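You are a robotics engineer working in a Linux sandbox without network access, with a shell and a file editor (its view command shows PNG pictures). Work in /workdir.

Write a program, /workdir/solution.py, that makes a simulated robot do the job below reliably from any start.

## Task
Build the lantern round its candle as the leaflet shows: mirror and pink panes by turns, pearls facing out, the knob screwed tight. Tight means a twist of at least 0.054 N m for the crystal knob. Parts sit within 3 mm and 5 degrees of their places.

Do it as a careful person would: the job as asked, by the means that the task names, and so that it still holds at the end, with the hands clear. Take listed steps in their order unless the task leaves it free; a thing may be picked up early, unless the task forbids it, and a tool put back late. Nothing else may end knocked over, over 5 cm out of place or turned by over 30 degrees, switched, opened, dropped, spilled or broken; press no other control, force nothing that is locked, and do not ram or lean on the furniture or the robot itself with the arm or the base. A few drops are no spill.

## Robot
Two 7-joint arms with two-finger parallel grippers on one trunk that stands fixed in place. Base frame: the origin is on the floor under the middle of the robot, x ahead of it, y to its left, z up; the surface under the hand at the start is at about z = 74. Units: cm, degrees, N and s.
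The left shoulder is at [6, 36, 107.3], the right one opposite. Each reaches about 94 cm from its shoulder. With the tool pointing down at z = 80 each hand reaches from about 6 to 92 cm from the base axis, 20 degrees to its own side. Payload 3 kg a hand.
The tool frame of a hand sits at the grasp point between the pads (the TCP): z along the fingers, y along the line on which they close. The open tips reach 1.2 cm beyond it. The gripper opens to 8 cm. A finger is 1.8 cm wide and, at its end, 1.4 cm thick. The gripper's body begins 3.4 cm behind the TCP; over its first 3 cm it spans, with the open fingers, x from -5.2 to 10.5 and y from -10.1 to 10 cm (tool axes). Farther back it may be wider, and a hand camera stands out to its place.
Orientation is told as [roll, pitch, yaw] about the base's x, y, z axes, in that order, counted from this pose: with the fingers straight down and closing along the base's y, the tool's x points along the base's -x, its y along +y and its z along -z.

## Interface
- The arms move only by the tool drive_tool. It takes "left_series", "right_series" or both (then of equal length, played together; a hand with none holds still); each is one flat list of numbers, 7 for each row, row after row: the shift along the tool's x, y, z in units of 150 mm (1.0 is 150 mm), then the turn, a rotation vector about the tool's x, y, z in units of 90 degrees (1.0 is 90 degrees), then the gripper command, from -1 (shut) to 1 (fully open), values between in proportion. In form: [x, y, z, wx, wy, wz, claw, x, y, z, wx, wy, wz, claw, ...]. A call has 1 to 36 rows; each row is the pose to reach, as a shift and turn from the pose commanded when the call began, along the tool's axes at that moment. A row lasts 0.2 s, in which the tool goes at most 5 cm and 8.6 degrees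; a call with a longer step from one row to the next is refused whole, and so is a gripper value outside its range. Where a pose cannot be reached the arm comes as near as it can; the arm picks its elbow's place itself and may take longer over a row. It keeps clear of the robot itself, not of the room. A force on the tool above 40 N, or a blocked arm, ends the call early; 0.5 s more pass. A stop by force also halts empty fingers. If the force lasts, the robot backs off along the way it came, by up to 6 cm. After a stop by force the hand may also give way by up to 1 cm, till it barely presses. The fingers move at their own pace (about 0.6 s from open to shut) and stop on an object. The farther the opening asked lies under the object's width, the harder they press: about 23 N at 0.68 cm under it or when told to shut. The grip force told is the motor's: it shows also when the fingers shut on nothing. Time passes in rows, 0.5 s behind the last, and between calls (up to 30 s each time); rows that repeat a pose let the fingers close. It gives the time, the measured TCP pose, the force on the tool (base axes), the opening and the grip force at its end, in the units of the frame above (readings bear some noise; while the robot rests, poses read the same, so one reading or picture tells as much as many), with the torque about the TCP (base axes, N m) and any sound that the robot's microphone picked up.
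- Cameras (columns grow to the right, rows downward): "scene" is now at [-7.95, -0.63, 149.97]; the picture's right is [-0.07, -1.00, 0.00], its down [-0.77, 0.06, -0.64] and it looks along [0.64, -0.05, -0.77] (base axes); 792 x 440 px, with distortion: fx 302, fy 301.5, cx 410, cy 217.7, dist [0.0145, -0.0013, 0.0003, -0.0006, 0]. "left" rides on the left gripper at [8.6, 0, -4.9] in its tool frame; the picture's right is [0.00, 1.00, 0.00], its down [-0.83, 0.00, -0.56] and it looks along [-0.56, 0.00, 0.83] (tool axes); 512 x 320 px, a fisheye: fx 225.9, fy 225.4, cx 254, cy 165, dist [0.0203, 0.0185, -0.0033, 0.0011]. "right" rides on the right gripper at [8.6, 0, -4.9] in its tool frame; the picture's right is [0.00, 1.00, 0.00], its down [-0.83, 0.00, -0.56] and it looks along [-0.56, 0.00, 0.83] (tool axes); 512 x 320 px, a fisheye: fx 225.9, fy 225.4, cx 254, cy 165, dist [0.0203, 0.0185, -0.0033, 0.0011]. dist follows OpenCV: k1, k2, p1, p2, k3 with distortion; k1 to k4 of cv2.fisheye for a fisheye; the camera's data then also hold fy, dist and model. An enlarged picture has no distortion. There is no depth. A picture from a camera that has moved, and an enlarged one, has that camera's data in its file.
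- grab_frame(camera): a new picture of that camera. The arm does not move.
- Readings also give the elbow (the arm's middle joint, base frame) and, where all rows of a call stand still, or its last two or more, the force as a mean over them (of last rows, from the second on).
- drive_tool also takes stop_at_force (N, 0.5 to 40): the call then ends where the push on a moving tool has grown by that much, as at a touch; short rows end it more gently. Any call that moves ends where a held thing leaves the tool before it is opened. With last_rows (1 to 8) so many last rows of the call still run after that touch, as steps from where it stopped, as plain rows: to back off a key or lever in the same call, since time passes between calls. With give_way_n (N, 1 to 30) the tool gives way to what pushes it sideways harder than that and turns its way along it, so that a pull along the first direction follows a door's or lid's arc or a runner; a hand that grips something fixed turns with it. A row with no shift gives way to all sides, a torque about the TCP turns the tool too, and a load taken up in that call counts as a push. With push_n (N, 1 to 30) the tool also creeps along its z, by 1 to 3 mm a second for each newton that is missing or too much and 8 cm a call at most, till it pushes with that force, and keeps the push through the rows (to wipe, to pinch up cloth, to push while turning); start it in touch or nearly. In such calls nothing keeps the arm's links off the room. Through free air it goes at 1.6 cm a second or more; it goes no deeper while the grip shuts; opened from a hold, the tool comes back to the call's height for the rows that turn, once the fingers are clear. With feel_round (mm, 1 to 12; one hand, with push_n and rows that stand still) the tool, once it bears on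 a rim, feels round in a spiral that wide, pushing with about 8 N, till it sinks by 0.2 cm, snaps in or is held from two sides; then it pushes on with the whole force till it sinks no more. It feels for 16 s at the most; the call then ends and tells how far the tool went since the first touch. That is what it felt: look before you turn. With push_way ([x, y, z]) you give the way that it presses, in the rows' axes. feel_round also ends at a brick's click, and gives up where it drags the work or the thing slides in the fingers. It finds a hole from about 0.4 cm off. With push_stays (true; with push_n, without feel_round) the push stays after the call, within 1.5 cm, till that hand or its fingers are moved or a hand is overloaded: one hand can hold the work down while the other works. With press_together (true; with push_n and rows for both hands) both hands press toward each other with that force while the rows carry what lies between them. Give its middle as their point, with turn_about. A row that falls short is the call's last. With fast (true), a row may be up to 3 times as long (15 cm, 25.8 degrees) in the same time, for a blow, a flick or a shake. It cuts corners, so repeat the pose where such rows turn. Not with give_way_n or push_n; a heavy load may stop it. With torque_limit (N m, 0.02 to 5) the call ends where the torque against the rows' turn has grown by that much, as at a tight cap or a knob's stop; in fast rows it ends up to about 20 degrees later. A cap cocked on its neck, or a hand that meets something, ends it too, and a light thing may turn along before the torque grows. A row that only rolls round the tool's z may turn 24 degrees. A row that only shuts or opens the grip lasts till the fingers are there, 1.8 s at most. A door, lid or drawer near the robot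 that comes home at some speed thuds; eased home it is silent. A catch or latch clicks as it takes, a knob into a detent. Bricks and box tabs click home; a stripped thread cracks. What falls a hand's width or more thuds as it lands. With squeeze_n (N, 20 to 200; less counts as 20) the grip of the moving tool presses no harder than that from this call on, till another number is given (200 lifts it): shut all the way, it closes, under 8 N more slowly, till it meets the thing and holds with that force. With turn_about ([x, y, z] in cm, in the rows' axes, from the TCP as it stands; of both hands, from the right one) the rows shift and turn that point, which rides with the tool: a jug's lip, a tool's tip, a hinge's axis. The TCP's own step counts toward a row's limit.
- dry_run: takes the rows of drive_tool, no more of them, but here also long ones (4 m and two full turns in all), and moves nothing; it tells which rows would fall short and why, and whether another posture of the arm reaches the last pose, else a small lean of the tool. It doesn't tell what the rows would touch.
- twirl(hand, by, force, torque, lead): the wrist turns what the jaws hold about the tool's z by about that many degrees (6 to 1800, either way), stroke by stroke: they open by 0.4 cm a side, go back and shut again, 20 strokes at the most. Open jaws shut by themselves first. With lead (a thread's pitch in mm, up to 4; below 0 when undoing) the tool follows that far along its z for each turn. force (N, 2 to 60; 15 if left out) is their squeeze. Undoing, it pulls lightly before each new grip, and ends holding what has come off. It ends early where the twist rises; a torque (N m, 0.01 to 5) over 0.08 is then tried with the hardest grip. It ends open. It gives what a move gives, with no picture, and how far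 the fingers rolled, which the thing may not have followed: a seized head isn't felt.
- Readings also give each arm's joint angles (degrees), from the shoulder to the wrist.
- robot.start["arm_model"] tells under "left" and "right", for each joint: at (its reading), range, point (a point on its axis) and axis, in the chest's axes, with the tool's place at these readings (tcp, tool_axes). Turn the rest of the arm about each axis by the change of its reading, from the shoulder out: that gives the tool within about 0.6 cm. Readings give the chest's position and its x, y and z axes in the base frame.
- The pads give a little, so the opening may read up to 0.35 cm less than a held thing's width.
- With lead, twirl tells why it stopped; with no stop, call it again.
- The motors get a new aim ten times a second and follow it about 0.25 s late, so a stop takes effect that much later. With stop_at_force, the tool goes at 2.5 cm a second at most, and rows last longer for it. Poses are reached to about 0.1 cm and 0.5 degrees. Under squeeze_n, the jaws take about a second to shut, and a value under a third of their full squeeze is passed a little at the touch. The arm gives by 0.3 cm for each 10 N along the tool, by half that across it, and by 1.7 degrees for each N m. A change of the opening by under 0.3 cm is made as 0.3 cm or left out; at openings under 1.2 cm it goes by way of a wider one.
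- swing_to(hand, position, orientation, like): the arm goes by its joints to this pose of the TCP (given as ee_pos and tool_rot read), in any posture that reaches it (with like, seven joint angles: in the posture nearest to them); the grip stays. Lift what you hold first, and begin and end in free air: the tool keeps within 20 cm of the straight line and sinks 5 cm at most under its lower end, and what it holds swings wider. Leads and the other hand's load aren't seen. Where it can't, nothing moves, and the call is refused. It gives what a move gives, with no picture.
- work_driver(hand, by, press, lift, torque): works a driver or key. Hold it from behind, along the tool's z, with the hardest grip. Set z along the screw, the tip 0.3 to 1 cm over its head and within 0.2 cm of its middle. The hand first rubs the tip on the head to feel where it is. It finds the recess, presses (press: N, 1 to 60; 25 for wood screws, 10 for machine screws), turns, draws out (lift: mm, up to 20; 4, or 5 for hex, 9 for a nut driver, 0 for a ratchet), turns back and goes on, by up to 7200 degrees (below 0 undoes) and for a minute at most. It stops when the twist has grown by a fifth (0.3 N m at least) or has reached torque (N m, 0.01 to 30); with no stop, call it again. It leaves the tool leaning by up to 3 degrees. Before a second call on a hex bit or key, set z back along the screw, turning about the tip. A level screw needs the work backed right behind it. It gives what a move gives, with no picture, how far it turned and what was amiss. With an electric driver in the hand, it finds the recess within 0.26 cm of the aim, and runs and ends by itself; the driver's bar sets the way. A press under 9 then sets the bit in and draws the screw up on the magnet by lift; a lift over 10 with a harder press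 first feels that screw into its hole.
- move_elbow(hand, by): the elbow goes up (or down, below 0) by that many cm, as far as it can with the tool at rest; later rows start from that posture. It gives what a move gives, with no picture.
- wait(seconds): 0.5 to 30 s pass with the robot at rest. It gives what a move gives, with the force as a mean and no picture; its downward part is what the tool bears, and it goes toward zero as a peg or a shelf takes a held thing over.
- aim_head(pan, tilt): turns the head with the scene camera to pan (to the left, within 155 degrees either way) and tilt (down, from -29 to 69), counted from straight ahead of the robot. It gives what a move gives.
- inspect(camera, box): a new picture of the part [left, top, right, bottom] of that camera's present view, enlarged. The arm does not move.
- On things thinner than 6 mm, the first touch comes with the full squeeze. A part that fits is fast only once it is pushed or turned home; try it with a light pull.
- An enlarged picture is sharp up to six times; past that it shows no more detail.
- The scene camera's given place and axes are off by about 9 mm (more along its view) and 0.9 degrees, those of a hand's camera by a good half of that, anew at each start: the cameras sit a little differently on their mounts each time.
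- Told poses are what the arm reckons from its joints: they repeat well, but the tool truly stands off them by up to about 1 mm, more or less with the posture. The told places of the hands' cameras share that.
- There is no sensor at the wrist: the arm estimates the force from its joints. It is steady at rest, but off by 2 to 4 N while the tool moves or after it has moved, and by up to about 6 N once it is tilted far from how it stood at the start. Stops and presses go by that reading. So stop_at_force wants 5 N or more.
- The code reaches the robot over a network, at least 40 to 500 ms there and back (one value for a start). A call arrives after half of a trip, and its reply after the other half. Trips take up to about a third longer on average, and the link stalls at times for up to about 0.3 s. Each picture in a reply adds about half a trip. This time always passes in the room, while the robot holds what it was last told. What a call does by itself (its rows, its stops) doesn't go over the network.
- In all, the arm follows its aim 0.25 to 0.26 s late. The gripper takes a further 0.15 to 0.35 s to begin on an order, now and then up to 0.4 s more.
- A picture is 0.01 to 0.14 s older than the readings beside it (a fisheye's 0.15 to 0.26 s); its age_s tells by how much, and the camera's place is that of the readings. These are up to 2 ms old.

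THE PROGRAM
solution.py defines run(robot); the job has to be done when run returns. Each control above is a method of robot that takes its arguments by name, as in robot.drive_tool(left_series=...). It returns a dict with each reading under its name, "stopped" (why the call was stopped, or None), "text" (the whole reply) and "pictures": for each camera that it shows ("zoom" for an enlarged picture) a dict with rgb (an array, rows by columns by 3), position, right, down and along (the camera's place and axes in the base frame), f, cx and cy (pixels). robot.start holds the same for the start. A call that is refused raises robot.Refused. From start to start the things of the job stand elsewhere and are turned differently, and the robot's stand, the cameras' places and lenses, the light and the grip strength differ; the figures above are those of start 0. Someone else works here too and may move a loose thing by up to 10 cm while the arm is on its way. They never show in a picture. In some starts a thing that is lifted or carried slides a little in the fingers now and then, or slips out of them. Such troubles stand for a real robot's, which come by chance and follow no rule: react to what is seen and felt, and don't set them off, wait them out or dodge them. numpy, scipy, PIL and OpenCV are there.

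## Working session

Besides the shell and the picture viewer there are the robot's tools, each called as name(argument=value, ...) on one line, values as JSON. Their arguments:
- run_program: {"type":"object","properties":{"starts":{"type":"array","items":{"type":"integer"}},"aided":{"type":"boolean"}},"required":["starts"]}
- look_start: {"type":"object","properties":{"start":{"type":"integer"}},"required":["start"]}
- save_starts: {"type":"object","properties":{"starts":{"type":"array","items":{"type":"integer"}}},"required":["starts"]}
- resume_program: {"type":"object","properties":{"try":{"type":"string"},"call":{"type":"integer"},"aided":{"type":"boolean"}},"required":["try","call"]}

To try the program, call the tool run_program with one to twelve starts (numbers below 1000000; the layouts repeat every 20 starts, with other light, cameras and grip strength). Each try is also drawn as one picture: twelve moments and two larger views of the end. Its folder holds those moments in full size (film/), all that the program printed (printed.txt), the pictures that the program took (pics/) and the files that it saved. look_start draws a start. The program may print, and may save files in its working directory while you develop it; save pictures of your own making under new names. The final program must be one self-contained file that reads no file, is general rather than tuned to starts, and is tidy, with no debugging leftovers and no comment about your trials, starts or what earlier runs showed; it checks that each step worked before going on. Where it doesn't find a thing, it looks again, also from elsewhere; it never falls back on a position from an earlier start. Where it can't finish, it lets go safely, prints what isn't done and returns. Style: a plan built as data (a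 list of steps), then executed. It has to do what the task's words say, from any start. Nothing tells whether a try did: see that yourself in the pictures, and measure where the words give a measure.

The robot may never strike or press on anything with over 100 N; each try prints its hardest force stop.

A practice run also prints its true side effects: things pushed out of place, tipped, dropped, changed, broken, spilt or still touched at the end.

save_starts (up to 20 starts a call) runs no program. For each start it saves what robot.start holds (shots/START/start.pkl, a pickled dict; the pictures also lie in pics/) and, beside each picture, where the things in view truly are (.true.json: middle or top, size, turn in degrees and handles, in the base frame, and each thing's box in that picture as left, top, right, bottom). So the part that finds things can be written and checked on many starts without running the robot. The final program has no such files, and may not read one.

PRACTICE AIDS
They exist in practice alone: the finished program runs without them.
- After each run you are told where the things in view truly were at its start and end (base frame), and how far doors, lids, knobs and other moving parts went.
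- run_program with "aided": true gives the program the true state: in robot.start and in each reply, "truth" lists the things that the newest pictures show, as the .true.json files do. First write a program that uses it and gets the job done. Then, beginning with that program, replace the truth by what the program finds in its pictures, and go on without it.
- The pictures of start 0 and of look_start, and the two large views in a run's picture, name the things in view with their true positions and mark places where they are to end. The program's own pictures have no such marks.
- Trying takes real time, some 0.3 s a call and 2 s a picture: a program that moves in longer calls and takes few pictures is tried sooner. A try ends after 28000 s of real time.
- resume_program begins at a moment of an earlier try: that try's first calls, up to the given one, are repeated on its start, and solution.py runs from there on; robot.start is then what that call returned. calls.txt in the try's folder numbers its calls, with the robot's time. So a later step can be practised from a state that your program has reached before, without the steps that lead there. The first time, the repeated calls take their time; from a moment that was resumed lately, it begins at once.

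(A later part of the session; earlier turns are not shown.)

```bash
cd /workdir && cat src/5_job.py
```

```text
# ------------------------------------------------------------------ the job

CRUISE = 26.0           # height over the table at which the fingers cross it
SIGHT = 35.0            # from a hand's camera to what it looks for
KNOB_SEAT = shift(z=BOSS_TOP + KNOB_FOOT)       # on the roof, screwed down
THREAD, THREAD_PITCH = 0.6, 0.1                 # how far the knob screws down, in all and in one turn
TIGHT = 0.054           # N m
# Wrist turns (from the middle of its range, toward straight ahead) and pitches for measuring a camera.
CAMERA_POSES = [(90, -20), (45, 0), (0, -20), (0, 18), (-80, 10)]
# The share of its edges that has to show before a thing counts as seen.
ENOUGH = {"frame": 0.45, "stand": 0.5, "candle": 0.5, "roof": 0.5, "knob": 0.55, "mirror pane": 0.3,
          "pink pane": 0.2}


@dataclass(frozen=True)
class Handling:
    """How one kind of part is taken and put in."""
    grips: list         # tool poses in the part's own frame
    period: int         # it looks the same after a turn by this much
    width: float        # between the pads
    gap: float          # the opening with which the fingers come down round it
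    sway: tuple         # how far it may hang off its grip, along and about its own axes
    slide: float        # how far it can slide down and still be held
    hover: float        # height over its seat at which it is measured
    seated: float       # it is home when it stops no higher than this over its seat


PANE = Handling([tool_at((0, 0, 3.7), yaw) for yaw in (0, 180)], 360, 0.3, 2.5, (0.3, 0.1, 0.3, 1, 3, 1), 2.8, 13.5, 2.2)
HANDLING = {
    "candle": Handling([tool_at((0, 0, 6.05), 0)], 15, 4.45, 6.5, (0.3, 0.15, 0.3, 1, 3, 0), 2.2, 13.0, 0.25),
    "mirror pane": PANE, "pink pane": PANE,
    "roof": Handling([tool_at((0, 0, 3.55), 0)], 60, 2.8, 5.0, (0.4, 0.15, 0.3, 2, 6, 2), 1.2, 6.0, 0.3),
    "knob": Handling([tool_at((0, 0, 0.1), 0)], 15, 2.7, 4.6, (0.3, 0.15, 0.3, 4, 4, 0), 0.8, 2.2, 0.2),
}
# A lying knob is gripped high to be moved, and aslant to be stood up; both in a level frame at its ball.
HIGH_GRIPS = [tool_at((0, 0, 0.75), yaw) for yaw in (0, 180)]
SLANT_GRIP = tool_at((0, 0, 0), 180, -22) @ shift(z=-0.45)
STOOD_LEAN = 6.0        # the knob is let go leaning this much, so that the palm stays off the table


class Job:
    def __init__(self, robot):
        self.link = Link(robot)
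        self.hands = [Hand(self.link, side) for side in ("left", "right")]
        self.level = TABLE
        self.leads = {}         # kind -> the place where the head saw its like
        self.things = {}        # kind -> the part on the table, as a hand's camera last saw it
        self.clearing = None    # the place that the candle has left free
        self.let_go = False     # whether the present part may have been left in the lantern

    # ---- keeping track

    @property
    def frame(self):
        return self.things["frame"]

    @property
    def cruise(self):
        return self.level + CRUISE

    def other(self, hand):
        return self.hands[hand is self.hands[0]]

    def loaded(self):
        return next((hand for hand in self.hands if hand.load), None)

    def hand_for(self, place):
        """The hand on that side of the lantern."""
        return self.hands[int(place[1] < (self.frame.place[1] if "frame" in self.things else 0))]

    def others(self, kind):
        return [part for part in self.things.values() if part.kind != kind]

    def effort(self, hand, tool, kind):
        """What speaks against a tool pose: a wrist far turned, or the hand near other things."""
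        strain = hand.strain(tool)
        room = min(part.room(carry(tool, HAND_HULL)) for part in self.others(kind))
        return strain ** 2 / 100 + 1000 * (strain > WRIST_RANGE - 10) + 6 * max(0, 8 - room) ** 2

    # ---- looking

    def park(self, hand):
        if not hand.load:
            hand.gap = FULL_OPENING
        hand.travel(tool_at((42, hand.sign * 50, self.level + 34), 0), self.cruise, leeway=5)

    def make_room(self, hand, place):
        if span(place_of(self.other(hand).tool), place) < 34:
            self.park(self.other(hand))

    def look(self, hand, points):
        return hand.look(points, [solid for each in self.hands for solid in each.solids()])

    def look_from(self, hand, part, turned, pitch=0.0, distance=SIGHT, margin=2.0):
        """A picture of a part from above, with the wrist turned so far from the middle of its range."""
        target = part.hull().mean(0)
        self.make_room(hand, target)
        yaw = hand.easy_yaw(target) + hand.sign * turned
        hand.gap = FULL_OPENING
        hand.travel(hand.viewpoint(target, distance, yaw, pitch), self.cruise - 3, rest=1, leeway=5)
        return self.look(hand, part.hull(margin))

    def head_views(self):
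        """Enlarged pictures of the whole table from the head, with the hands out of the way."""
        for hand in self.hands:
            self.park(hand)
        self.link.call("aim_head", pan=-3, tilt=50)
        picture = self.link.call("grab_frame", camera="scene")["pictures"]["scene"]
        camera, views = Camera("scene", picture), []
        for y in np.linspace(WORK_Y[0], WORK_Y[1] - 56, 3):
            tile = list(product(WORK_X, (y, y + 56), (self.level, self.level + 12)))
            reply = self.link.call("inspect", camera="scene", box=camera.box(camera_pose(picture), tile))
            views.append(View(reply["pictures"]["zoom"], camera))
        return views

    def sightings(self, views, kind):
        found = [item for view in views for item in scan(view, kind, self.level, solids_of(self.others(kind)))]
        return [place_of(pose) for _, pose in distinct(found, 3)]

    def places_to_look(self, kind):
        """Where a thing was last seen, then where the head sees its like, then all over the table."""
        last = self.things[kind].place if kind in self.things else self.leads.get(kind, self.clearing)
        if last is not None:
            yield last
        yield from self.sightings(self.head_views(), kind)
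        yield from product((38, 62), range(-44, 45, 22), [self.level])

    def examine(self, hand, kind, place):
        """Look round a place; returns the thing if closer pictures bear it out."""
        screens = solids_of(self.others(kind))
        guess = Part(kind, shift(*place[:2], self.level) @ SHAPES[kind].rests[0])
        for _, pose in scan(self.look_from(hand, guess, 70, margin=13), kind, self.level, screens, 2):
            guess = Part(kind, pose)
            if all(span(guess.place, part.place) > 0.7 * part.shape.radius for part in self.others(kind)):
                turns = [70] if hand.camera.doubt else [70, -10]
                views = [self.look_from(hand, guess, turned) for turned in turns]
                part = identify(views, kind, (*guess.place[:2], self.level), screens)
                if part.share >= ENOUGH[kind]:
                    return part
        return None

    def find(self, kind, hand=None):
        for place in self.places_to_look(kind):
            free = self.other(self.loaded()) if self.loaded() else self.hand_for(place)
            part = self.examine(hand or free, kind, place)
            if part:
                self.things[kind] = self.recognised(part)
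                return self.things[kind]
        raise Trouble(f"the {kind} is nowhere to be seen")

    def recognised(self, part):
        """A frame that is found anew keeps what has been built into it."""
        if part.kind != "frame" or "frame" not in self.things:
            return part
        pose = min((part.pose @ turn(z=yaw) for yaw in range(0, 360, 60)),
                   key=lambda pose: abs(heading(between(self.frame.pose, pose)[:, 0])))
        return replace(self.frame, pose=pose)

    def watch(self, hand):
        """Put a hand beside the lantern, where its camera sees the other hand work, and check the frame."""
        for _ in range(2):
            target = self.frame.place + 12 * Z
            self.make_room(hand, target + 24 * hand.sign * Y)
            pose = hand.viewpoint(target, 38, -hand.sign * 75, -26, 34)
            if apart(pose, hand.tool)[0] > 1.5:
                hand.gap = FULL_OPENING
                hand.travel(pose, self.cruise, rest=1, leeway=5)
            frame = home_in([self.look(hand, self.frame.hull(2))], self.frame.loosened(1.5, (0.1, 0, 8)))
            if frame.share >= ENOUGH["frame"]:
                self.things["frame"] = frame
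                return
            self.find("frame", hand)
        raise Trouble("the frame cannot be seen from the side")

    def measure(self, hand, base, part):
        """Fit a part and what it goes on to a picture from each hand."""
        focus = np.r_[part.hull(1), base.hull(1) if base.kind == "frame" else carry(base.pose, drum(3.5, 1))]
        views = [self.look(each, focus) for each in (hand, self.other(hand))]
        if hand.load:
            part = replace(part, pose=hand.tool @ hand.load.pose)
        return fit_pair(views, base.loosened(0.8, (0.1, 0 if base.kind == "frame" else 2, 5)), part)

    # ---- taking and putting

    def take(self, hand, part, grips, goals, guide=None):
        """Grip a part and lift it; the grip has to suit one of the poses that it will go to.

        The guide is the thing on the table by which the last correction is made: the part or its stand.
        """
        way, guide = HANDLING[part.kind], guide or part
        poses = [part.pose @ turn(z=yaw) for yaw in range(0, 360, way.period if tilt_of(part.pose) < 45 else 360)]
        pose, grip = min(product(poses, grips), key=lambda pair: self.effort(hand, pair[0] @ pair[1], guide.kind)
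                         + min(self.effort(hand, goal @ pair[1], guide.kind) for goal in goals))
        tool = between(guide.pose, pose @ grip)
        self.make_room(hand, part.place)
        hand.travel(placed(pose @ grip, [*part.place[:2], self.cruise]), self.cruise)
        hand.gap = way.gap
        for _ in range(3):
            hand.move(shift(z=4.5) @ guide.pose @ tool, rest=1)
            slack = (0, guide.shape.slack[1] / 4, guide.shape.slack[2])
            seen = home_in([self.look(hand, guide.hull(2))], guide.loosened(1.5, slack),
                           solids_of(self.others(guide.kind)))
            if seen.share < ENOUGH[guide.kind]:
                self.leads[guide.kind] = self.things.pop(guide.kind).place
                raise Trouble(f"the {guide.kind} is no longer where it was")
            moved, guide = apart(guide.pose @ tool, seen.pose @ tool)[0], seen
            self.things[guide.kind] = guide
            if moved < 0.4:
                break
        hand.move(shift(z=3.5) @ guide.pose @ tool, pace=1)
        if hand.feel(guide.pose @ tool, 0.3) > 0.5:
            raise Trouble(f"the fingers met something over the {part.kind}")
        grip = between(guide.pose @ tool @ np.linalg.inv(grip), hand.tool)
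        hand.fingers(0)
        hand.load, hand.source = Part(part.kind, np.linalg.inv(grip)), hand.tool
        if guide.kind == part.kind:
            self.leads[part.kind] = self.things.pop(part.kind).place
        self.check_grip(hand)
        hand.move(shift(z=3) @ hand.aim, pace=1.5)
        self.check_grip(hand)

    @staticmethod
    def check_grip(hand):
        width = HANDLING[hand.load.kind].width
        if not max(0.1, width - 0.35) < hand.opening < width + 0.3:
            kind, hand.load = hand.load.kind, None
            raise Trouble(f"the {kind} is not held as it should be")

    @staticmethod
    def release(hand):
        """Open a little and draw the fingers off."""
        hand.fingers(hand.opening + 1.3)
        hand.load = None
        hand.move(hand.aim @ shift(z=-3.5), pace=1.5)

    def put_down(self, hand, tool):
        """Set the load down on the table with the tool at about this pose."""
        clear = min(span(place_of(pose), self.frame.place) for pose in (hand.tool, tool)) > 21
        low = clear and hand.load.kind == "knob"
        hand.travel(shift(z=3) @ tool, tool[2, 3] + 5 if low else self.cruise)
        hand.feel(shift(z=-0.3) @ tool, 0.5, pace=0.3)
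        self.release(hand)

    def insert(self, hand, base, seats):
        """Measure the load over its seat on the frame or the roof, lower it there and let go."""
        kind, way, gripped = hand.load.kind, HANDLING[hand.load.kind], np.linalg.inv(hand.load.pose)
        seat = min(seats, key=lambda seat: hand.strain(base.pose @ seat @ gripped))
        deepest = base.pose @ seat @ gripped
        hand.travel(shift(z=way.hover) @ deepest, self.cruise, rest=1)
        for _ in range(4):
            self.check_grip(hand)
            base, held = self.measure_load(hand, base)
            goal = base.pose @ seat @ between(held.pose, hand.tool)
            over = placed(goal, [*place_of(goal)[:2], hand.tool[2, 3]])
            off, lean = apart(over, hand.tool)
            hand.move(over, pace=1, rest=1)
            if off < 0.3 and lean < 2:
                break
        else:
            raise Trouble(f"the {kind} does not keep still over its place")
        bottom = placed(goal, [*place_of(goal)[:2], deepest[2, 3] - 0.4])
        allowed = goal[2, 3] - bottom[2, 3] + way.seated
        self.let_go = True
        short = hand.feel(bottom, min(allowed, goal[2, 3] - bottom[2, 3] + 0.3), pace=0.3 if kind == "knob" else 0.5)
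        self.check_grip(hand)
        if short > allowed:
            raise Trouble(f"the {kind} stuck {short - allowed + way.seated:.1f} cm over its place")
        self.release(hand)
        hand.move(placed(hand.aim, place_of(over)))

    def measure_load(self, hand, base):
        way, load = HANDLING[hand.load.kind], hand.load
        hand.load = replace(load, pose=load.pose @ shift(z=-way.slide / 2))
        doubt = np.add(way.sway, (0, 0, way.slide / 2, 0, 0, 0))
        try:
            base, held = self.measure(hand, base, replace(hand.load.carried(hand.tool), doubt=doubt))
        finally:
            hand.load = load
        if base.share < ENOUGH[base.kind]:
            raise Trouble(f"the {base.kind} is no longer where it was")
        if held.share < ENOUGH[held.kind]:
            raise Trouble(f"the {held.kind} does not hang in the fingers as it should")
        if base.kind == "frame":
            self.things["frame"] = base
        return base, held

    def sits(self, hand, base, kind, seat):
        """Whether both cameras show a part within 3 mm and 5 degrees of its seat."""
        base, part = self.measure(hand, base, Part(kind, base.pose @ seat, (0.3, 0.3, 0.8, 2, 2, 0)))
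        off, lean = apart(part.pose, base.pose @ seat)
        return base.share >= ENOUGH[base.kind] and part.share >= ENOUGH[kind] and off < 0.3 and lean < 5

    def build_in(self, kind, seats, fetch):
        """Fetch a part, put it on one of its seats (in the frame's own frame) and see that it sits."""
        hand = self.loaded()
        if hand:
            self.watch(self.other(hand))
        else:
            hand = fetch([self.frame.pose @ seat for seat in seats])
        base = self.base_for(kind)
        seats_on_base = [between(base.pose, self.frame.pose @ seat) for seat in seats]
        self.insert(hand, base, seats_on_base)
        if not self.sits(hand, self.base_for(kind), kind, seats_on_base[0]):
            raise Trouble(f"the {kind} does not show in its place")
        self.things["frame"] = replace(self.frame, riders=(*self.frame.riders, Part(kind, seats[0])))

    def base_for(self, kind):
        return next(part for part in self.frame.cargo() if part.kind == "roof") if kind == "knob" else self.frame

    def fetch(self, part, goals, guide=None):
        hand = self.hand_for(part.place)
        self.watch(self.other(hand))
        self.take(hand, part, HANDLING[part.kind].grips, goals, guide)
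        return hand

    # ---- the steps

    def survey(self):
        views = self.head_views()
        for kind in ("frame", "stand", "candle", "roof"):
            self.leads[kind] = self.sightings(views, kind)[0]

    def calibrate(self, side):
        hand = next(hand for hand in self.hands if hand.side == side)
        frame, views, frames = self.find("frame", hand), [], []
        for turned, pitch in CAMERA_POSES:
            view = self.look_from(hand, frame, turned, pitch, distance=29, margin=3)
            seen = home_in([view], frame.loosened(0.5, (0.5, 2, 3)))
            if seen.share >= ENOUGH["frame"]:
                views, frames = views + [view], frames + [seen]
        if len(views) < 4:
            raise Trouble("too few pictures show the frame")
        level_doubt = 0.3 if self.other(hand).camera.doubt else 0.02
        frame = measure_camera(hand.camera, views, frames, self.level, level_doubt)
        if min(borne_out(view, frame) for view in views) < ENOUGH["frame"]:
            hand.camera.error = np.eye(4)
            raise Trouble("the pictures of the frame disagree")
        self.things["frame"], self.level, hand.camera.doubt = frame, frame.place[2], 0

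    def fit_candle(self):
        def fetch(goals):
            candle = self.find("candle")
            self.clearing = candle.place if self.clearing is None else self.clearing
            return self.fetch(candle, goals)
        self.build_in("candle", [shift(z=FLOOR) @ turn(z=yaw) for yaw in range(0, 360, 60)], fetch)

    def read_stand(self):
        """Find the stand and tell for each slot what pane is in it, and which way its pearls face."""
        stand = self.find("stand")
        hand = self.hand_for(stand.place)
        across = wrap(heading(stand.pose[:, 0]) - hand.easy_yaw(stand.place), 180) * hand.sign
        views = [self.look_from(hand, stand, across + turned, distance=33) for turned in (-20, 25, 70)]
        stand = home_in(views, stand.loosened(0.4))
        if stand.share < ENOUGH["stand"]:
            raise Trouble("the stand is no longer where it was")
        panes = [read_slot(views, stand, slot) for slot in STAND_SLOTS]
        self.things["stand"] = replace(stand, riders=tuple(pane for pane in panes if pane))

    def fit_pane(self, kind, side):
        def fetch(goals):
            if "stand" not in self.things or all(pane.kind != kind for pane in self.things["stand"].riders):
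                self.read_stand()
            stand = self.things["stand"]
            pane = next((pane for pane in stand.riders if pane.kind == kind), None)
            if pane is None:
                raise Trouble(f"no {kind} is left in the stand")
            hand = self.fetch(pane.carried(stand.pose), goals, stand)
            left = tuple(other for other in stand.riders if other is not pane)
            self.things["stand"] = replace(self.things["stand"], riders=left)
            return hand
        seat = turn(z=30 + 60 * side) @ shift(GROOVE, 0, FLOOR + PANE_HEIGHT / 2) @ turn(z=90)
        self.build_in(kind, [seat], fetch)

    def fit_roof(self):
        seats = [shift(z=ROOF_LEVEL) @ turn(z=yaw) for yaw in range(0, 360, 60)]
        self.build_in("roof", seats, lambda goals: self.fetch(self.find("roof"), goals))

    def upright_knob(self):
        """Find the knob; a lying one is laid ready on the clearing and stood up there."""
        hand, lying = self.hand_for(self.clearing), turn(y=KNOB_LEAN)
        standing = turn(y=STOOD_LEAN - KNOB_LEAN) @ SLANT_GRIP

        def stood(place, yaw):
            return shift(*place[:2], self.clearing[2] + KNOB_FOOT + 0.05) @ turn(z=yaw) @ standing

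        ball = self.clearing + 1.3 * Z
        best = min(range(0, 360, 10), key=lambda yaw: self.effort(hand, stood(ball, yaw), "knob")
                   + self.effort(hand, shift(*ball) @ turn(z=yaw) @ SLANT_GRIP, "knob"))
        ready = shift(*ball) @ turn(z=best) @ lying
        for _ in range(5):
            knob = self.find("knob")
            if tilt_of(knob.pose) < 45:
                return knob
            off, turned = apart(knob.pose, ready)
            if off < 2 and turned < 30:
                self.take(hand, knob, [between(lying, SLANT_GRIP)], [knob.pose])
                self.put_down(hand, stood(ball, heading(knob.pose[:, 2])))
            else:
                self.take(hand, knob, [between(lying, grip) for grip in HIGH_GRIPS], [ready])
                self.put_down(hand, ready @ np.linalg.inv(hand.load.pose))
            self.leads["knob"] = self.clearing
        raise Trouble("the knob does not stay upright")

    def fit_knob(self):
        seats = [shift(z=ROOF_LEVEL + THREAD) @ KNOB_SEAT @ turn(z=yaw) for yaw in range(0, 360, 30)]
        self.build_in("knob", seats, lambda goals: self.fetch(self.upright_knob(), goals))

    def knob_height(self, hand):
        """Measure from above the knob on its stud; returns the roof and how far the knob is from its seat."""
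        roof = self.base_for("knob")
        place = carry(roof.pose, place_of(KNOB_SEAT))
        hand.travel(tool_at(place + 4.5 * Z, hand.easy_yaw(place)), self.cruise - 3, rest=1)
        halfway = Part("knob", roof.pose @ KNOB_SEAT @ shift(z=THREAD / 2), (0.2, 0.2, 0.7, 3, 3, 0))
        roof, knob = self.measure(hand, roof, halfway)
        if roof.share < ENOUGH["roof"] or knob.share < ENOUGH["knob"]:
            raise Trouble("the knob does not show on its stud")
        return roof, between(roof.pose @ KNOB_SEAT, knob.pose)[2, 3]

    def tighten(self):
        hand = self.hand_for(self.clearing)
        self.watch(self.other(hand))
        hand.gap, stopped = HANDLING["knob"].gap, False
        for _ in range(8):
            roof, height = self.knob_height(hand)
            tool = placed(hand.aim, carry(roof.pose @ KNOB_SEAT, (0, 0, height + 0.1)))
            if hand.feel(tool, 0.3) > 0.5:
                raise Trouble("the fingers met something over the knob")
            if stopped and height < 0.2 and self.resists(hand):
                return
            reply = self.link.call("twirl", hand=hand.side, by=1200, force=15, torque=1.3 * TIGHT,
                                   lead=10 * THREAD_PITCH)
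            hand.aim, stopped = hand.tool, bool(reply["stopped"])
            hand.fingers(HANDLING["knob"].gap)
        raise Trouble("the knob does not come tight")

    def resists(self, hand):
        """Try the knob with a slow turn; whether it stands more than the twist that counts as tight."""
        hand.fingers(0)
        held = hand.opening > HANDLING["knob"].width - 0.5
        reply = hand.drive([hand.aim @ turn(z=angle) for angle in np.arange(0.5, 12, 0.5)], torque_limit=1.6 * TIGHT)
        hand.fingers(HANDLING["knob"].gap)
        return held and "torque" in (reply["stopped"] or "")

    def clear(self):
        for hand in self.hands:
            hand.move(placed(hand.aim, [*place_of(hand.aim)[:2], max(hand.aim[2, 3], self.cruise)]), leeway=5)
            self.park(hand)

    # ---- when a step fails

    def recover(self):
        """Get both hands up into free air; one without a sound grip opens first."""
        for hand in self.hands:
            hand.aim = hand.tool
            try:
                if hand.load:
                    self.check_grip(hand)
            except Trouble:
                self.leads["stand"] = self.things.pop("stand").place if "stand" in self.things else self.leads["stand"]
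            try:
                if not hand.load and hand.gap == 0:
                    hand.fingers(hand.opening + 1.4)
                if hand.aim[2, 3] < self.cruise - 5:
                    hand.move(placed(hand.aim, [*place_of(hand.aim)[:2], self.cruise]), pace=2, leeway=5)
            except Trouble as trouble:
                print(f"  {trouble}")

    def give_up(self):
        """Put back what is held and take the hands away."""
        try:
            if self.loaded():
                self.put_down(self.loaded(), self.loaded().source)
            self.clear()
        except Trouble as trouble:
            print(f"  {trouble}")


@dataclass(frozen=True)
class Step:
    text: str
    action: object
    arguments: tuple = ()
    tries: int = 5


PLAN = [
    Step("look the table over", Job.survey),
    Step("measure how the right camera sits", Job.calibrate, ("right",), 3),
    Step("measure how the left camera sits", Job.calibrate, ("left",), 3),
    Step("stand the candle in the ring", Job.fit_candle),
    *(Step(f"slide a mirror pane into side {side + 1}", Job.fit_pane, ("mirror pane", side)) for side in (0, 2, 4)),
    *(Step(f"slide a pink pane into side {side + 1}", Job.fit_pane, ("pink pane", side)) for side in (1, 3, 5)),
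    Step("put the roof on", Job.fit_roof),
    Step("set the knob on the stud", Job.fit_knob),
    Step("screw the knob tight", Job.tighten, (), 3),
    Step("take the hands away", Job.clear),
]


def perform(job, step):
    """Try a step till it has worked; returns whether it has."""
    for _ in range(step.tries):
        try:
            step.action(job, *step.arguments)
            return True
        except Trouble as trouble:
            print(f"  {step.text}: {trouble}")
            job.recover()
    return False


def run(robot):
    job = Job(robot)
    for index, step in enumerate(PLAN):
        if not perform(job, step):
            job.give_up()
            print("Not done: " + "; ".join(step.text for step in PLAN[index:]))
            return
        print(f"Done: {step.text}")
```

```bash
cd /workdir && cat dev/tools.py dev/trace.py dev/hook.py dev/cheat.py build.sh; cat dev/mock.py
```

```text
import sys,pickle,glob,time; sys.path.insert(0,'/workdir/dev')
import numpy as np, cv2
from lantern import *
from mont import mont
np.set_printoptions(precision=2,suppress=True,linewidth=170)
def load(run):
    d=glob.glob(f'/workdir/runs/{run}*')[0]
    start,log=pickle.load(open(d+'/log.pkl','rb'))
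    for n,kw,r in log:
        for p in r['pictures'].values(): p['rgb']=cv2.imdecode(p['rgb'],1)
    return start,log
def overlay(view,items,s=1.0,text=''):
    im=cv2.resize(view.rgb[...,::-1],None,fx=s,fy=s,interpolation=cv2.INTER_CUBIC if s>=1 else cv2.INTER_AREA)
    for k,(shape,pose) in enumerate(items):
        for a in view.pixels(view.outline(shape,pose)[1]):
            if np.abs(a).max()<5000: cv2.circle(im,(int(((a[0]+.5)*s-.5)*16),int(((a[1]+.5)*s-.5)*16)),13,[(0,0,255),(0,255,0),(255,0,0),(255,0,255)][k%4],-1,cv2.LINE_AA,4)
    cv2.putText(im,text,(3,13),0,.45,(0,255,255),1)
    return im
def tpose(truth,name):
    o=[o for o in truth if name in o['name']][0]; return o

class Trace:
    def __init__(s,run):
        s.dir=glob.glob(f'/workdir/runs/{run}*')[0]
        s.start,s.log=pickle.load(open(s.dir+'/log.pkl','rb')); s.items=pickle.load(open(s.dir+'/trace.pkl','rb'))
    def pic(s,n):
        p=dict(s.log[n-1][2]['pictures']['zoom']); p['rgb']=cv2.imdecode(p['rgb'],1); return p
    def make(s,o,cams=None):
        cams={} if cams is None else cams
        if isinstance(o,dict) and o.get('t')=='View':
            if o['name'] not in cams:
                c=cams[o['name']]=Camera(o['name'],s.start['pictures'][o['name']]); c.error=o['error'].copy(); c.doubt=o['doubt']
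            v=View(s.pic(o['n']),cams[o['name']],o['screens']); v.n=o['n']; return v
        if isinstance(o,dict) and o.get('t')=='Camera':
            c=cams[o['name']]=Camera(o['name'],s.start['pictures'][o['name']]); c.error=o['error'].copy(); return c
        if isinstance(o,dict) and o.get('t')=='Part': return Part(o['kind'],o['pose'].copy(),o['doubt'],s.make(o['riders']),o['share'],o['count'])
        if isinstance(o,(list,tuple)): return type(o)(s.make(x,cams) for x in o)
        return o
    def calls(s,name): return [n for f,n,a,r in s.items if f==name]
    def get(s,name,n):
        f,n,a,r=[i for i in s.items if i[0]==name and i[1]==n][0]; return s.make(a),s.make(r)
    def truth(s,n):
        for k in range(n,0,-1):
            if s.log[k-1][2].get('truth'): return s.log[k-1][2]['truth']
_src=open('/workdir/dev/trace.py').read(); exec(_src[_src.index('_NAMES ='):_src.index('def _say')])
def say(p,truth):
    e=_err(p,truth); return f'{p.kind} {p.share:.2f}/{p.count}'+(f' err {e[0][0]:.2f} {e[0][1]:.2f} {e[0][2]:.2f} yaw {e[1]:.1f} tilt {e[2]:.1f}/{e[3]}' if e else '')
err=_err


# ================= development trace
_TRACE, _DEPTH = [], [0]
def _plain(o):
    if isinstance(o, View): return dict(t='View', n=o.n, error=o.camera.error.copy(), doubt=o.camera.doubt, name=o.camera.name, screens=o.screens)
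    if isinstance(o, Part): return dict(t='Part', kind=o.kind, pose=o.pose.copy(), doubt=o.doubt, riders=_plain(o.riders), share=o.share, count=o.count)
    if isinstance(o, Camera): return dict(t='Camera', name=o.name, error=o.error.copy())
    if isinstance(o, (list, tuple)): return type(o)(_plain(x) for x in o)
    return o
_vi = View.__init__
def _view_init(self, *a, **k):
    _vi(self, *a, **k); self.n = PROXY.n
View.__init__ = _view_init
_NAMES = {'frame': 'lantern frame', 'stand': 'pane stand', 'candle': 'pillar candle', 'roof': 'lantern roof', 'knob': 'crystal knob', 'mirror pane': 'mirror pane', 'pink pane': 'pink pane'}
_MID = {'frame': (0, 0, 5), 'stand': (0, 0, 1.3), 'candle': (0, 0, 4.35), 'roof': (0, 0, 1.05), 'knob': (0, 0, -0.49), 'mirror pane': (0, -0.19, 0), 'pink pane': (0, -0.19, 0)}
def _err(p, truth):
    c = [o for o in truth or () if o['name'] == _NAMES[p.kind]]
    if not c: return None
    m = carry(p.pose, _MID[p.kind]); o = min(c, key=lambda o: np.linalg.norm(m - o['centre']))
    yaw = heading(p.pose[:, 0]) - o['yaw']
    if p.kind == 'knob': yaw = heading(p.pose[:, 2]) - o['yaw'] - 180 if o['tilt'] > 45 else 0
    yaw = 0 if p.kind == 'candle' else wrap(yaw, {'frame': 60, 'roof': 60, 'stand': 180}.get(p.kind, 360))
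    return m - o['centre'], yaw, tilt_of(p.pose), o['tilt']
def _say(p):
    if p is None: return 'None'
    s = f'{p.kind} {p.share:.2f}/{p.count}'
    e = _err(p, PROXY.truth)
    return s + (f' err {e[0][0]:.2f} {e[0][1]:.2f} {e[0][2]:.2f} yaw {e[1]:.1f} tilt {e[2]:.1f}/{e[3]}' if e else f' at {p.place}')
def _traced(name):
    f = globals()[name]
    def g(*a, **k):
        if _DEPTH[0]: return f(*a, **k)
        args = _plain(a); _DEPTH[0] += 1; t0 = _time.process_time()
        try: r = f(*a, **k)
        finally: _DEPTH[0] -= 1
        _TRACE.append((name, PROXY.n, args, _plain(r)))
        if name == 'scan': text = a[1] + ' ' + ' '.join(f'{s:.2f}@{p[0, 3]:.0f},{p[1, 3]:.0f}' for s, p in r)
        elif name == 'read_slot': text = f'{a[2]} ' + (_say(r.carried(a[1].pose)) if r else 'empty')
        elif name == 'measure_camera': text = f'{six_of(a[0].error)} {_say(r)}'
        else: text = ' | '.join(_say(p) for p in (r if isinstance(r, list) else [r]))
        print(f'   [{PROXY.n}] {name} {_time.process_time() - t0:.1f}s: {text}')
        return r
    globals()[name] = g
for _n in ('scan', 'identify', 'home_in', 'fit_pair', 'read_slot', 'measure_camera'): _traced(_n)
_feel = Hand.feel
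def _feel2(self, goal, enough, **k):
    n = PROXY.n; r = _feel(self, goal, enough, **k)
    print(f'   [{PROXY.n}] feel {self.side} x{PROXY.n - n} short {r:.2f} (enough {enough:.2f}) at {place_of(self.tool)} t {self.link.readings["time_s"]}'); return r
Hand.feel = _feel2


# ================= development hook
import pickle as _pickle, time as _time, traceback as _tb
_run = run
_LOG = []
class _Proxy:
    def __init__(s, r): s._r = r; s.start = r.start; s.Refused = r.Refused; s.n = 0; s.truth = r.start.get('truth')
    def __getattr__(s, name):
        f = getattr(s._r, name)
        def g(**kw):
            s.n += 1
            r = f(**kw)
            q = {k: v for k, v in r.items() if k != 'pictures'}
            q['pictures'] = {c: {k: (cv2.imencode('.png', v)[1] if k == 'rgb' else v) for k, v in p.items()} for c, p in r.get('pictures', {}).items()}
            _LOG.append((name, kw, q))
            if r.get('truth'): s.truth = r['truth']
            if r.get('stopped') and 'as much as was asked' not in r['stopped']: print(f'   [{s.n}] stopped:', r['stopped'])
            extra = [l for l in r.get('text', '').split('\n') if l and not l.startswith(('time_s', 'left_', 'right_', 'chest', 'head pan', 'left joints allow', 'right joints allow', 'taken')) and 'an f, cx' not in l and 'mean' not in l and l != r.get('stopped')]
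            if extra and name != 'dry_run': print(f'   [{s.n}] {name}:', ' | '.join(extra)[:400])
            return r
        return g
PROXY = None
def run(robot):
    global PROXY
    np.set_printoptions(precision=2, suppress=True, linewidth=170)
    PROXY = _Proxy(robot)
    import sys; _out = sys.stdout; sys.stdout = open('out.txt', 'w', buffering=1)
    try:
        _run(PROXY)
    except Exception:
        print(_tb.format_exc())
    finally:
        _pickle.dump((dict(robot.start), _LOG), open('log.pkl', 'wb')); _pickle.dump(globals().get('_TRACE'), open('trace.pkl', 'wb'))
_read_slot = read_slot
def read_slot(views, stand, slot):
    _read_slot(views, stand, slot)
    at = carry(stand.pose, (*slot, 5.9))
    for o in PROXY.truth:
        if o['name'] in ('mirror pane', 'pink pane') and np.linalg.norm(o['centre'] - at) < 1.5:
            return Part(o['name'], shift(*slot, 5.9) @ turn(z=0 if abs(wrap(o['yaw'] - heading(stand.pose[:, 0]))) < 90 else 180))
#!/bin/bash
# ./build.sh            -> final solution.py ;  ./build.sh dev [extra.py] -> with logging hook
cd /workdir
cat src/*.py > dev/lantern.py
if [ "$1" = dev ]; then cat dev/lantern.py $2 dev/hook.py > solution.py; else cp dev/lantern.py solution.py; fi
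python3 -m py_compile solution.py && wc -l solution.py
"""Kinematic stand-in with wireframe pictures, for testing the program's logic."""
import sys, os, pickle, importlib.util, numpy as np, cv2
spec=importlib.util.spec_from_file_location('sol','/workdir/solution.py'); S=importlib.util.module_from_spec(spec); sys.modules['sol']=S; spec.loader.exec_module(S)
from sol import *
inv=np.linalg.inv
class Mock:
    class Refused(Exception): pass
    def __init__(s,k,events=()):
        st=pickle.load(open(f'/workdir/shots/{k}/start.pkl','rb')); s.st=st; s.events=dict(events); s.grips=0
        import json,glob
        T=json.load(open(glob.glob(f'/workdir/shots/{k}/pics/*scene*.true.json')[0])); T={o['name']:o for o in T['things']}
        at=lambda n,z:shift(*T[n]['centre'][:2],z)@turn(z=T[n]['yaw'])
        s.parts=[Part('frame',at('lantern frame',74)),Part('stand',at('pane stand',74)),Part('candle',at('pillar candle',75)),Part('roof',at('lantern roof',77.8))]
        s.parts.append(Part('knob',at('crystal knob',76.3)@turn(z=180)@turn(y=80) if T['crystal knob']['tilt']>45 else at('crystal knob',77.35)))
        for x,y in STAND_SLOTS: s.parts.append(Part('mirror pane' if x<0 else 'pink pane',s.parts[1].pose@shift(x,y,5.9)))
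        s.tool={};s.mount={};s.open={};s.held={};s.err={}
        rng=np.random.default_rng(k); s.rng=rng
        for h in ('left','right'):
            p=shift(*st[h+'_ee_pos']); p[:3,:3]=Rotation.from_euler('xyz',st[h+'_tool_rot'],degrees=True).as_matrix(); s.tool[h]=p@FINGERS_DOWN
            s.mount[h]=between(s.tool[h],camera_pose(st['pictures'][h])); s.open[h]=8.; s.held[h]=None; s.err[h]=nudge(rng.normal(size=6)*.35)
        s.err['scene']=nudge(rng.normal(size=6)*.5); s.turned=0
        s.start=dict(st,truth=s.truth())
    def truth(s):
        out=[]
        for p in s.parts:
            out.append(dict(name=S._NAMES[p.kind],centre=carry(p.pose,S._MID[p.kind]),tilt=round(tilt_of(p.pose)),yaw=heading(p.pose[:,2])+180 if tilt_of(p.pose)>45 else heading(p.pose[:,0])))
        return out
    def reply(s,stopped=None):
        r=dict(stopped=stopped,text='',time_s=0,pictures={},truth=s.truth())
        for h,sg in (('left',1),('right',-1)):
            t=s.tool[h]; r[h+'_ee_pos']=place_of(t); r[h+'_tool_rot']=Rotation.from_matrix((t@FINGERS_DOWN)[:3,:3]).as_euler('xyz',degrees=True)
            r[h+'_opening']=s.open[h]; r[h+'_finger_force']=30 if s.held[h] else 0
            easy=heading(place_of(t)-[6,36*sg,0])-45*sg
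            r[h+'_joint angles']=[0]*6+[-45+sg*wrap(yaw_and_lean(t)[0]-easy)]
        return r
    def rest(s,p):
        F=s.parts[0]; d=span(p.place,F.place)
        if d<7: return 74+{'candle':1.2,'roof':12,'knob':18.95}.get(p.kind,6.5)
        return {'candle':75,'roof':77.8,'knob':77.35 if tilt_of(p.pose)<45 else 76.3}.get(p.kind,79.9)
    def settle(s,p):
        if p.kind=='knob' and tilt_of(p.pose)<20: p.pose=shift(*p.place)
        p.pose=placed(p.pose,[*p.place[:2],min(p.place[2],s.rest(p))])
    def drive_tool(s,stop_at_force=None,torque_limit=None,**kw):
        (key,rows),=[(k,v) for k,v in kw.items() if 'series' in k]; h=key.split('_')[0]; rows=np.array(rows).reshape(-1,7); t0=s.tool[h]
        assert len(rows)<=36 and np.abs(rows[:,6]).max()<=1
        if torque_limit and s.turned>2100: return s.reply('the torque grew by the amount asked')
        for row in rows:
            t=t0@nudge(row[:6]*[15,15,15,90,90,90]); step=six_of(between(s.tool[h],t))
            assert np.linalg.norm(step[:3])<=5.001 and np.linalg.norm(step[3:])<=8.6,step
            s.tool[h]=t; gap=(row[6]+1)*4
            if s.held[h] and gap>s.open[h]: s.settle(s.held[h][0]); s.held[h]=None
            if not s.held[h]:
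                s.open[h]=gap
                if gap==0:
                    for p in s.parts[2:]:
                        if np.linalg.norm(carry(p.pose,place_of(HANDLING[p.kind].grips[0]))-place_of(t))<1:
                            s.held[h]=[p,between(t,p.pose)]; s.open[h]=HANDLING[p.kind].width-.06; s.grips+=1
            if s.held[h]:
                p,rel=s.held[h]; p.pose=t@rel
                ev=s.events.get(s.grips)
                if ev=='slide' and p.place[2]>s.rest(p)+1.5: s.held[h][1]=between(t,shift(z=-1.5)@p.pose); del s.events[s.grips]
                if ev=='slip' and p.place[2]>s.rest(p)+1.2: s.held[h]=None; s.open[h]=0; s.settle(p); del s.events[s.grips]; return s.reply('the held thing left the tool')
                if ev=='frame' and p.place[2]>s.rest(p)+2:
                    D=shift(-5,4)@shift(*s.parts[0].place)@turn(z=12)@shift(*-s.parts[0].place); del s.events[s.grips]
                    for q in [q for q in s.parts if q is not p and span(q.place,s.parts[0].place)<7]: q.pose=D@q.pose
                under=s.rest(p)-p.place[2]
                if stop_at_force and under>0:
                    s.tool[h]=shift(z=under)@t; p.pose=shift(z=under)@p.pose; return s.reply('the force changed by as much as was asked')
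        return s.reply()
    def wait(s,seconds): return s.reply()
    def aim_head(s,pan,tilt): return s.reply()
    def swing_to(s,hand,position,orientation,like=None):
        p=shift(*position); p[:3,:3]=Rotation.from_euler('xyz',orientation,degrees=True).as_matrix(); s.tool[hand]=p@FINGERS_DOWN; return s.reply()
    def grab_frame(s,camera): return dict(stopped=None,text='',pictures={camera:s.st['pictures'][camera]})
    def twirl(s,hand,by,force,torque,lead):
        go=min(900,2150-s.turned); s.turned+=go; k=s.parts[4]; k.pose=shift(z=-go/3600)@k.pose; s.open[hand]=4.1; s.held[hand]=None
        return dict(s.reply('the twist at the wrist rose to the torque asked for' if go<900 else None),**{'fingers rolled':go})
    def inspect(s,camera,box):
        L=s.st['pictures'][camera]; told=camera_pose(L) if camera=='scene' else s.tool[camera]@s.mount[camera]
        px=np.array([(x,y) for x in (box[0],box[2]) for y in (box[1],box[3])],float); u=(px-[L['cx'],L['cy']])/L['f']
        if camera!='scene': r=np.linalg.norm(u,axis=1,keepdims=True); u=u/r*np.tan(np.minimum(r,1.2))
        W=792 if camera=='scene' else 512; lo,hi=u.min(0),u.max(0); f=W/(hi-lo).max(); size=np.ceil((hi-lo)*f).astype(int)
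        pic=dict(rgb=np.zeros((size[1],size[0],3),np.uint8),position=place_of(told),right=told[:3,0],down=told[:3,1],along=told[:3,2],f=f,cx=-lo[0]*f,cy=-lo[1]*f)
        cam=Camera(camera,L); cam.error=s.err[camera]; v=View.__new__(View); S._vi(v,pic,cam,[x for h in s.tool for x in carry_solids(s.tool[h],gripper_solids(s.open[h]))])
        im=np.full((size[1],size[0]),120.,np.float32); yy,xx=np.mgrid[-4:5,-4:5]
        for p in s.parts:
            rows,pts,nor=v.outline(p.shape,p.pose,solids_of(q for q in s.parts if q is not p))
            for a,n,c in zip(v.pixels(pts),nor,rows[:,6]):
                i=a.round().astype(int)
                if (i>4).all() and (i<size-5).all():
                    dx,dy=xx+i[0]-a[0],yy+i[1]-a[1]; d=dx*n[0]+dy*n[1]; t=dx*n[1]-dy*n[0]
                    im[i[1]-4:i[1]+5,i[0]-4:i[0]+5]+=(c or 1)*25*np.tanh(d*1.5)*np.exp(-(d/3.5)**2-(t/3.5)**2)
        pic['rgb']=np.clip(im[...,None]+s.rng.normal(size=(*im.shape,3)),0,255).astype(np.uint8)
        return dict(stopped=None,text='',pictures={'zoom':pic},truth=s.truth())
if __name__=='__main__':
    os.makedirs('/tmp/mock'+sys.argv[1],exist_ok=True); os.chdir('/tmp/mock'+sys.argv[1])
    m=Mock(int(sys.argv[1]),[(int(e.split(':')[0]),e.split(':')[1]) for e in sys.argv[2:]]); S.run(m)
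    for p in m.parts[2:]: print(p.kind,six_of(between(m.parts[0].pose,p.pose)))
```

```bash
cd /workdir && ls runs/013_start33 runs/013_start33/pics | head -30; du -sh runs/013*; df -h /workdir | tail -1; nproc; free -g; for k in 33 34 35 36 37 38 39 40; do echo == $k; grep -v '^ *\[' runs/013_start$k/printed.txt | tail -22 | cut -c1-200; done
```

```text
runs/013_start33:
calls.txt
film
film.png
log.pkl
out.txt
pics
printed.txt
solution.py
trace.pkl

runs/013_start33/pics:
000_left.json
000_left.png
000_right.json
000_right.png
000_scene.json
000_scene.png
005_scene.json
005_scene.png
006_zoom.json
006_zoom.png
007_zoom.json
007_zoom.png
008_zoom.json
008_zoom.png
013_zoom.json
013_zoom.png
017_zoom.json
017_zoom.png
91M	runs/013_start33
55M	runs/013_start34
18M	runs/013_start35
45M	runs/013_start36
13M	runs/013_start37
81M	runs/013_start38
85M	runs/013_start39
13M	runs/013_start40
/dev/vda        252G  2.2G   79G   3% /
2
               total        used        free      shared  buff/cache   available
Mem:               3           0           3           0           0           3
Swap:              0           0           0
== 33
== 34
== 35
== 36
== 37
== 38
== 39
== 40
```

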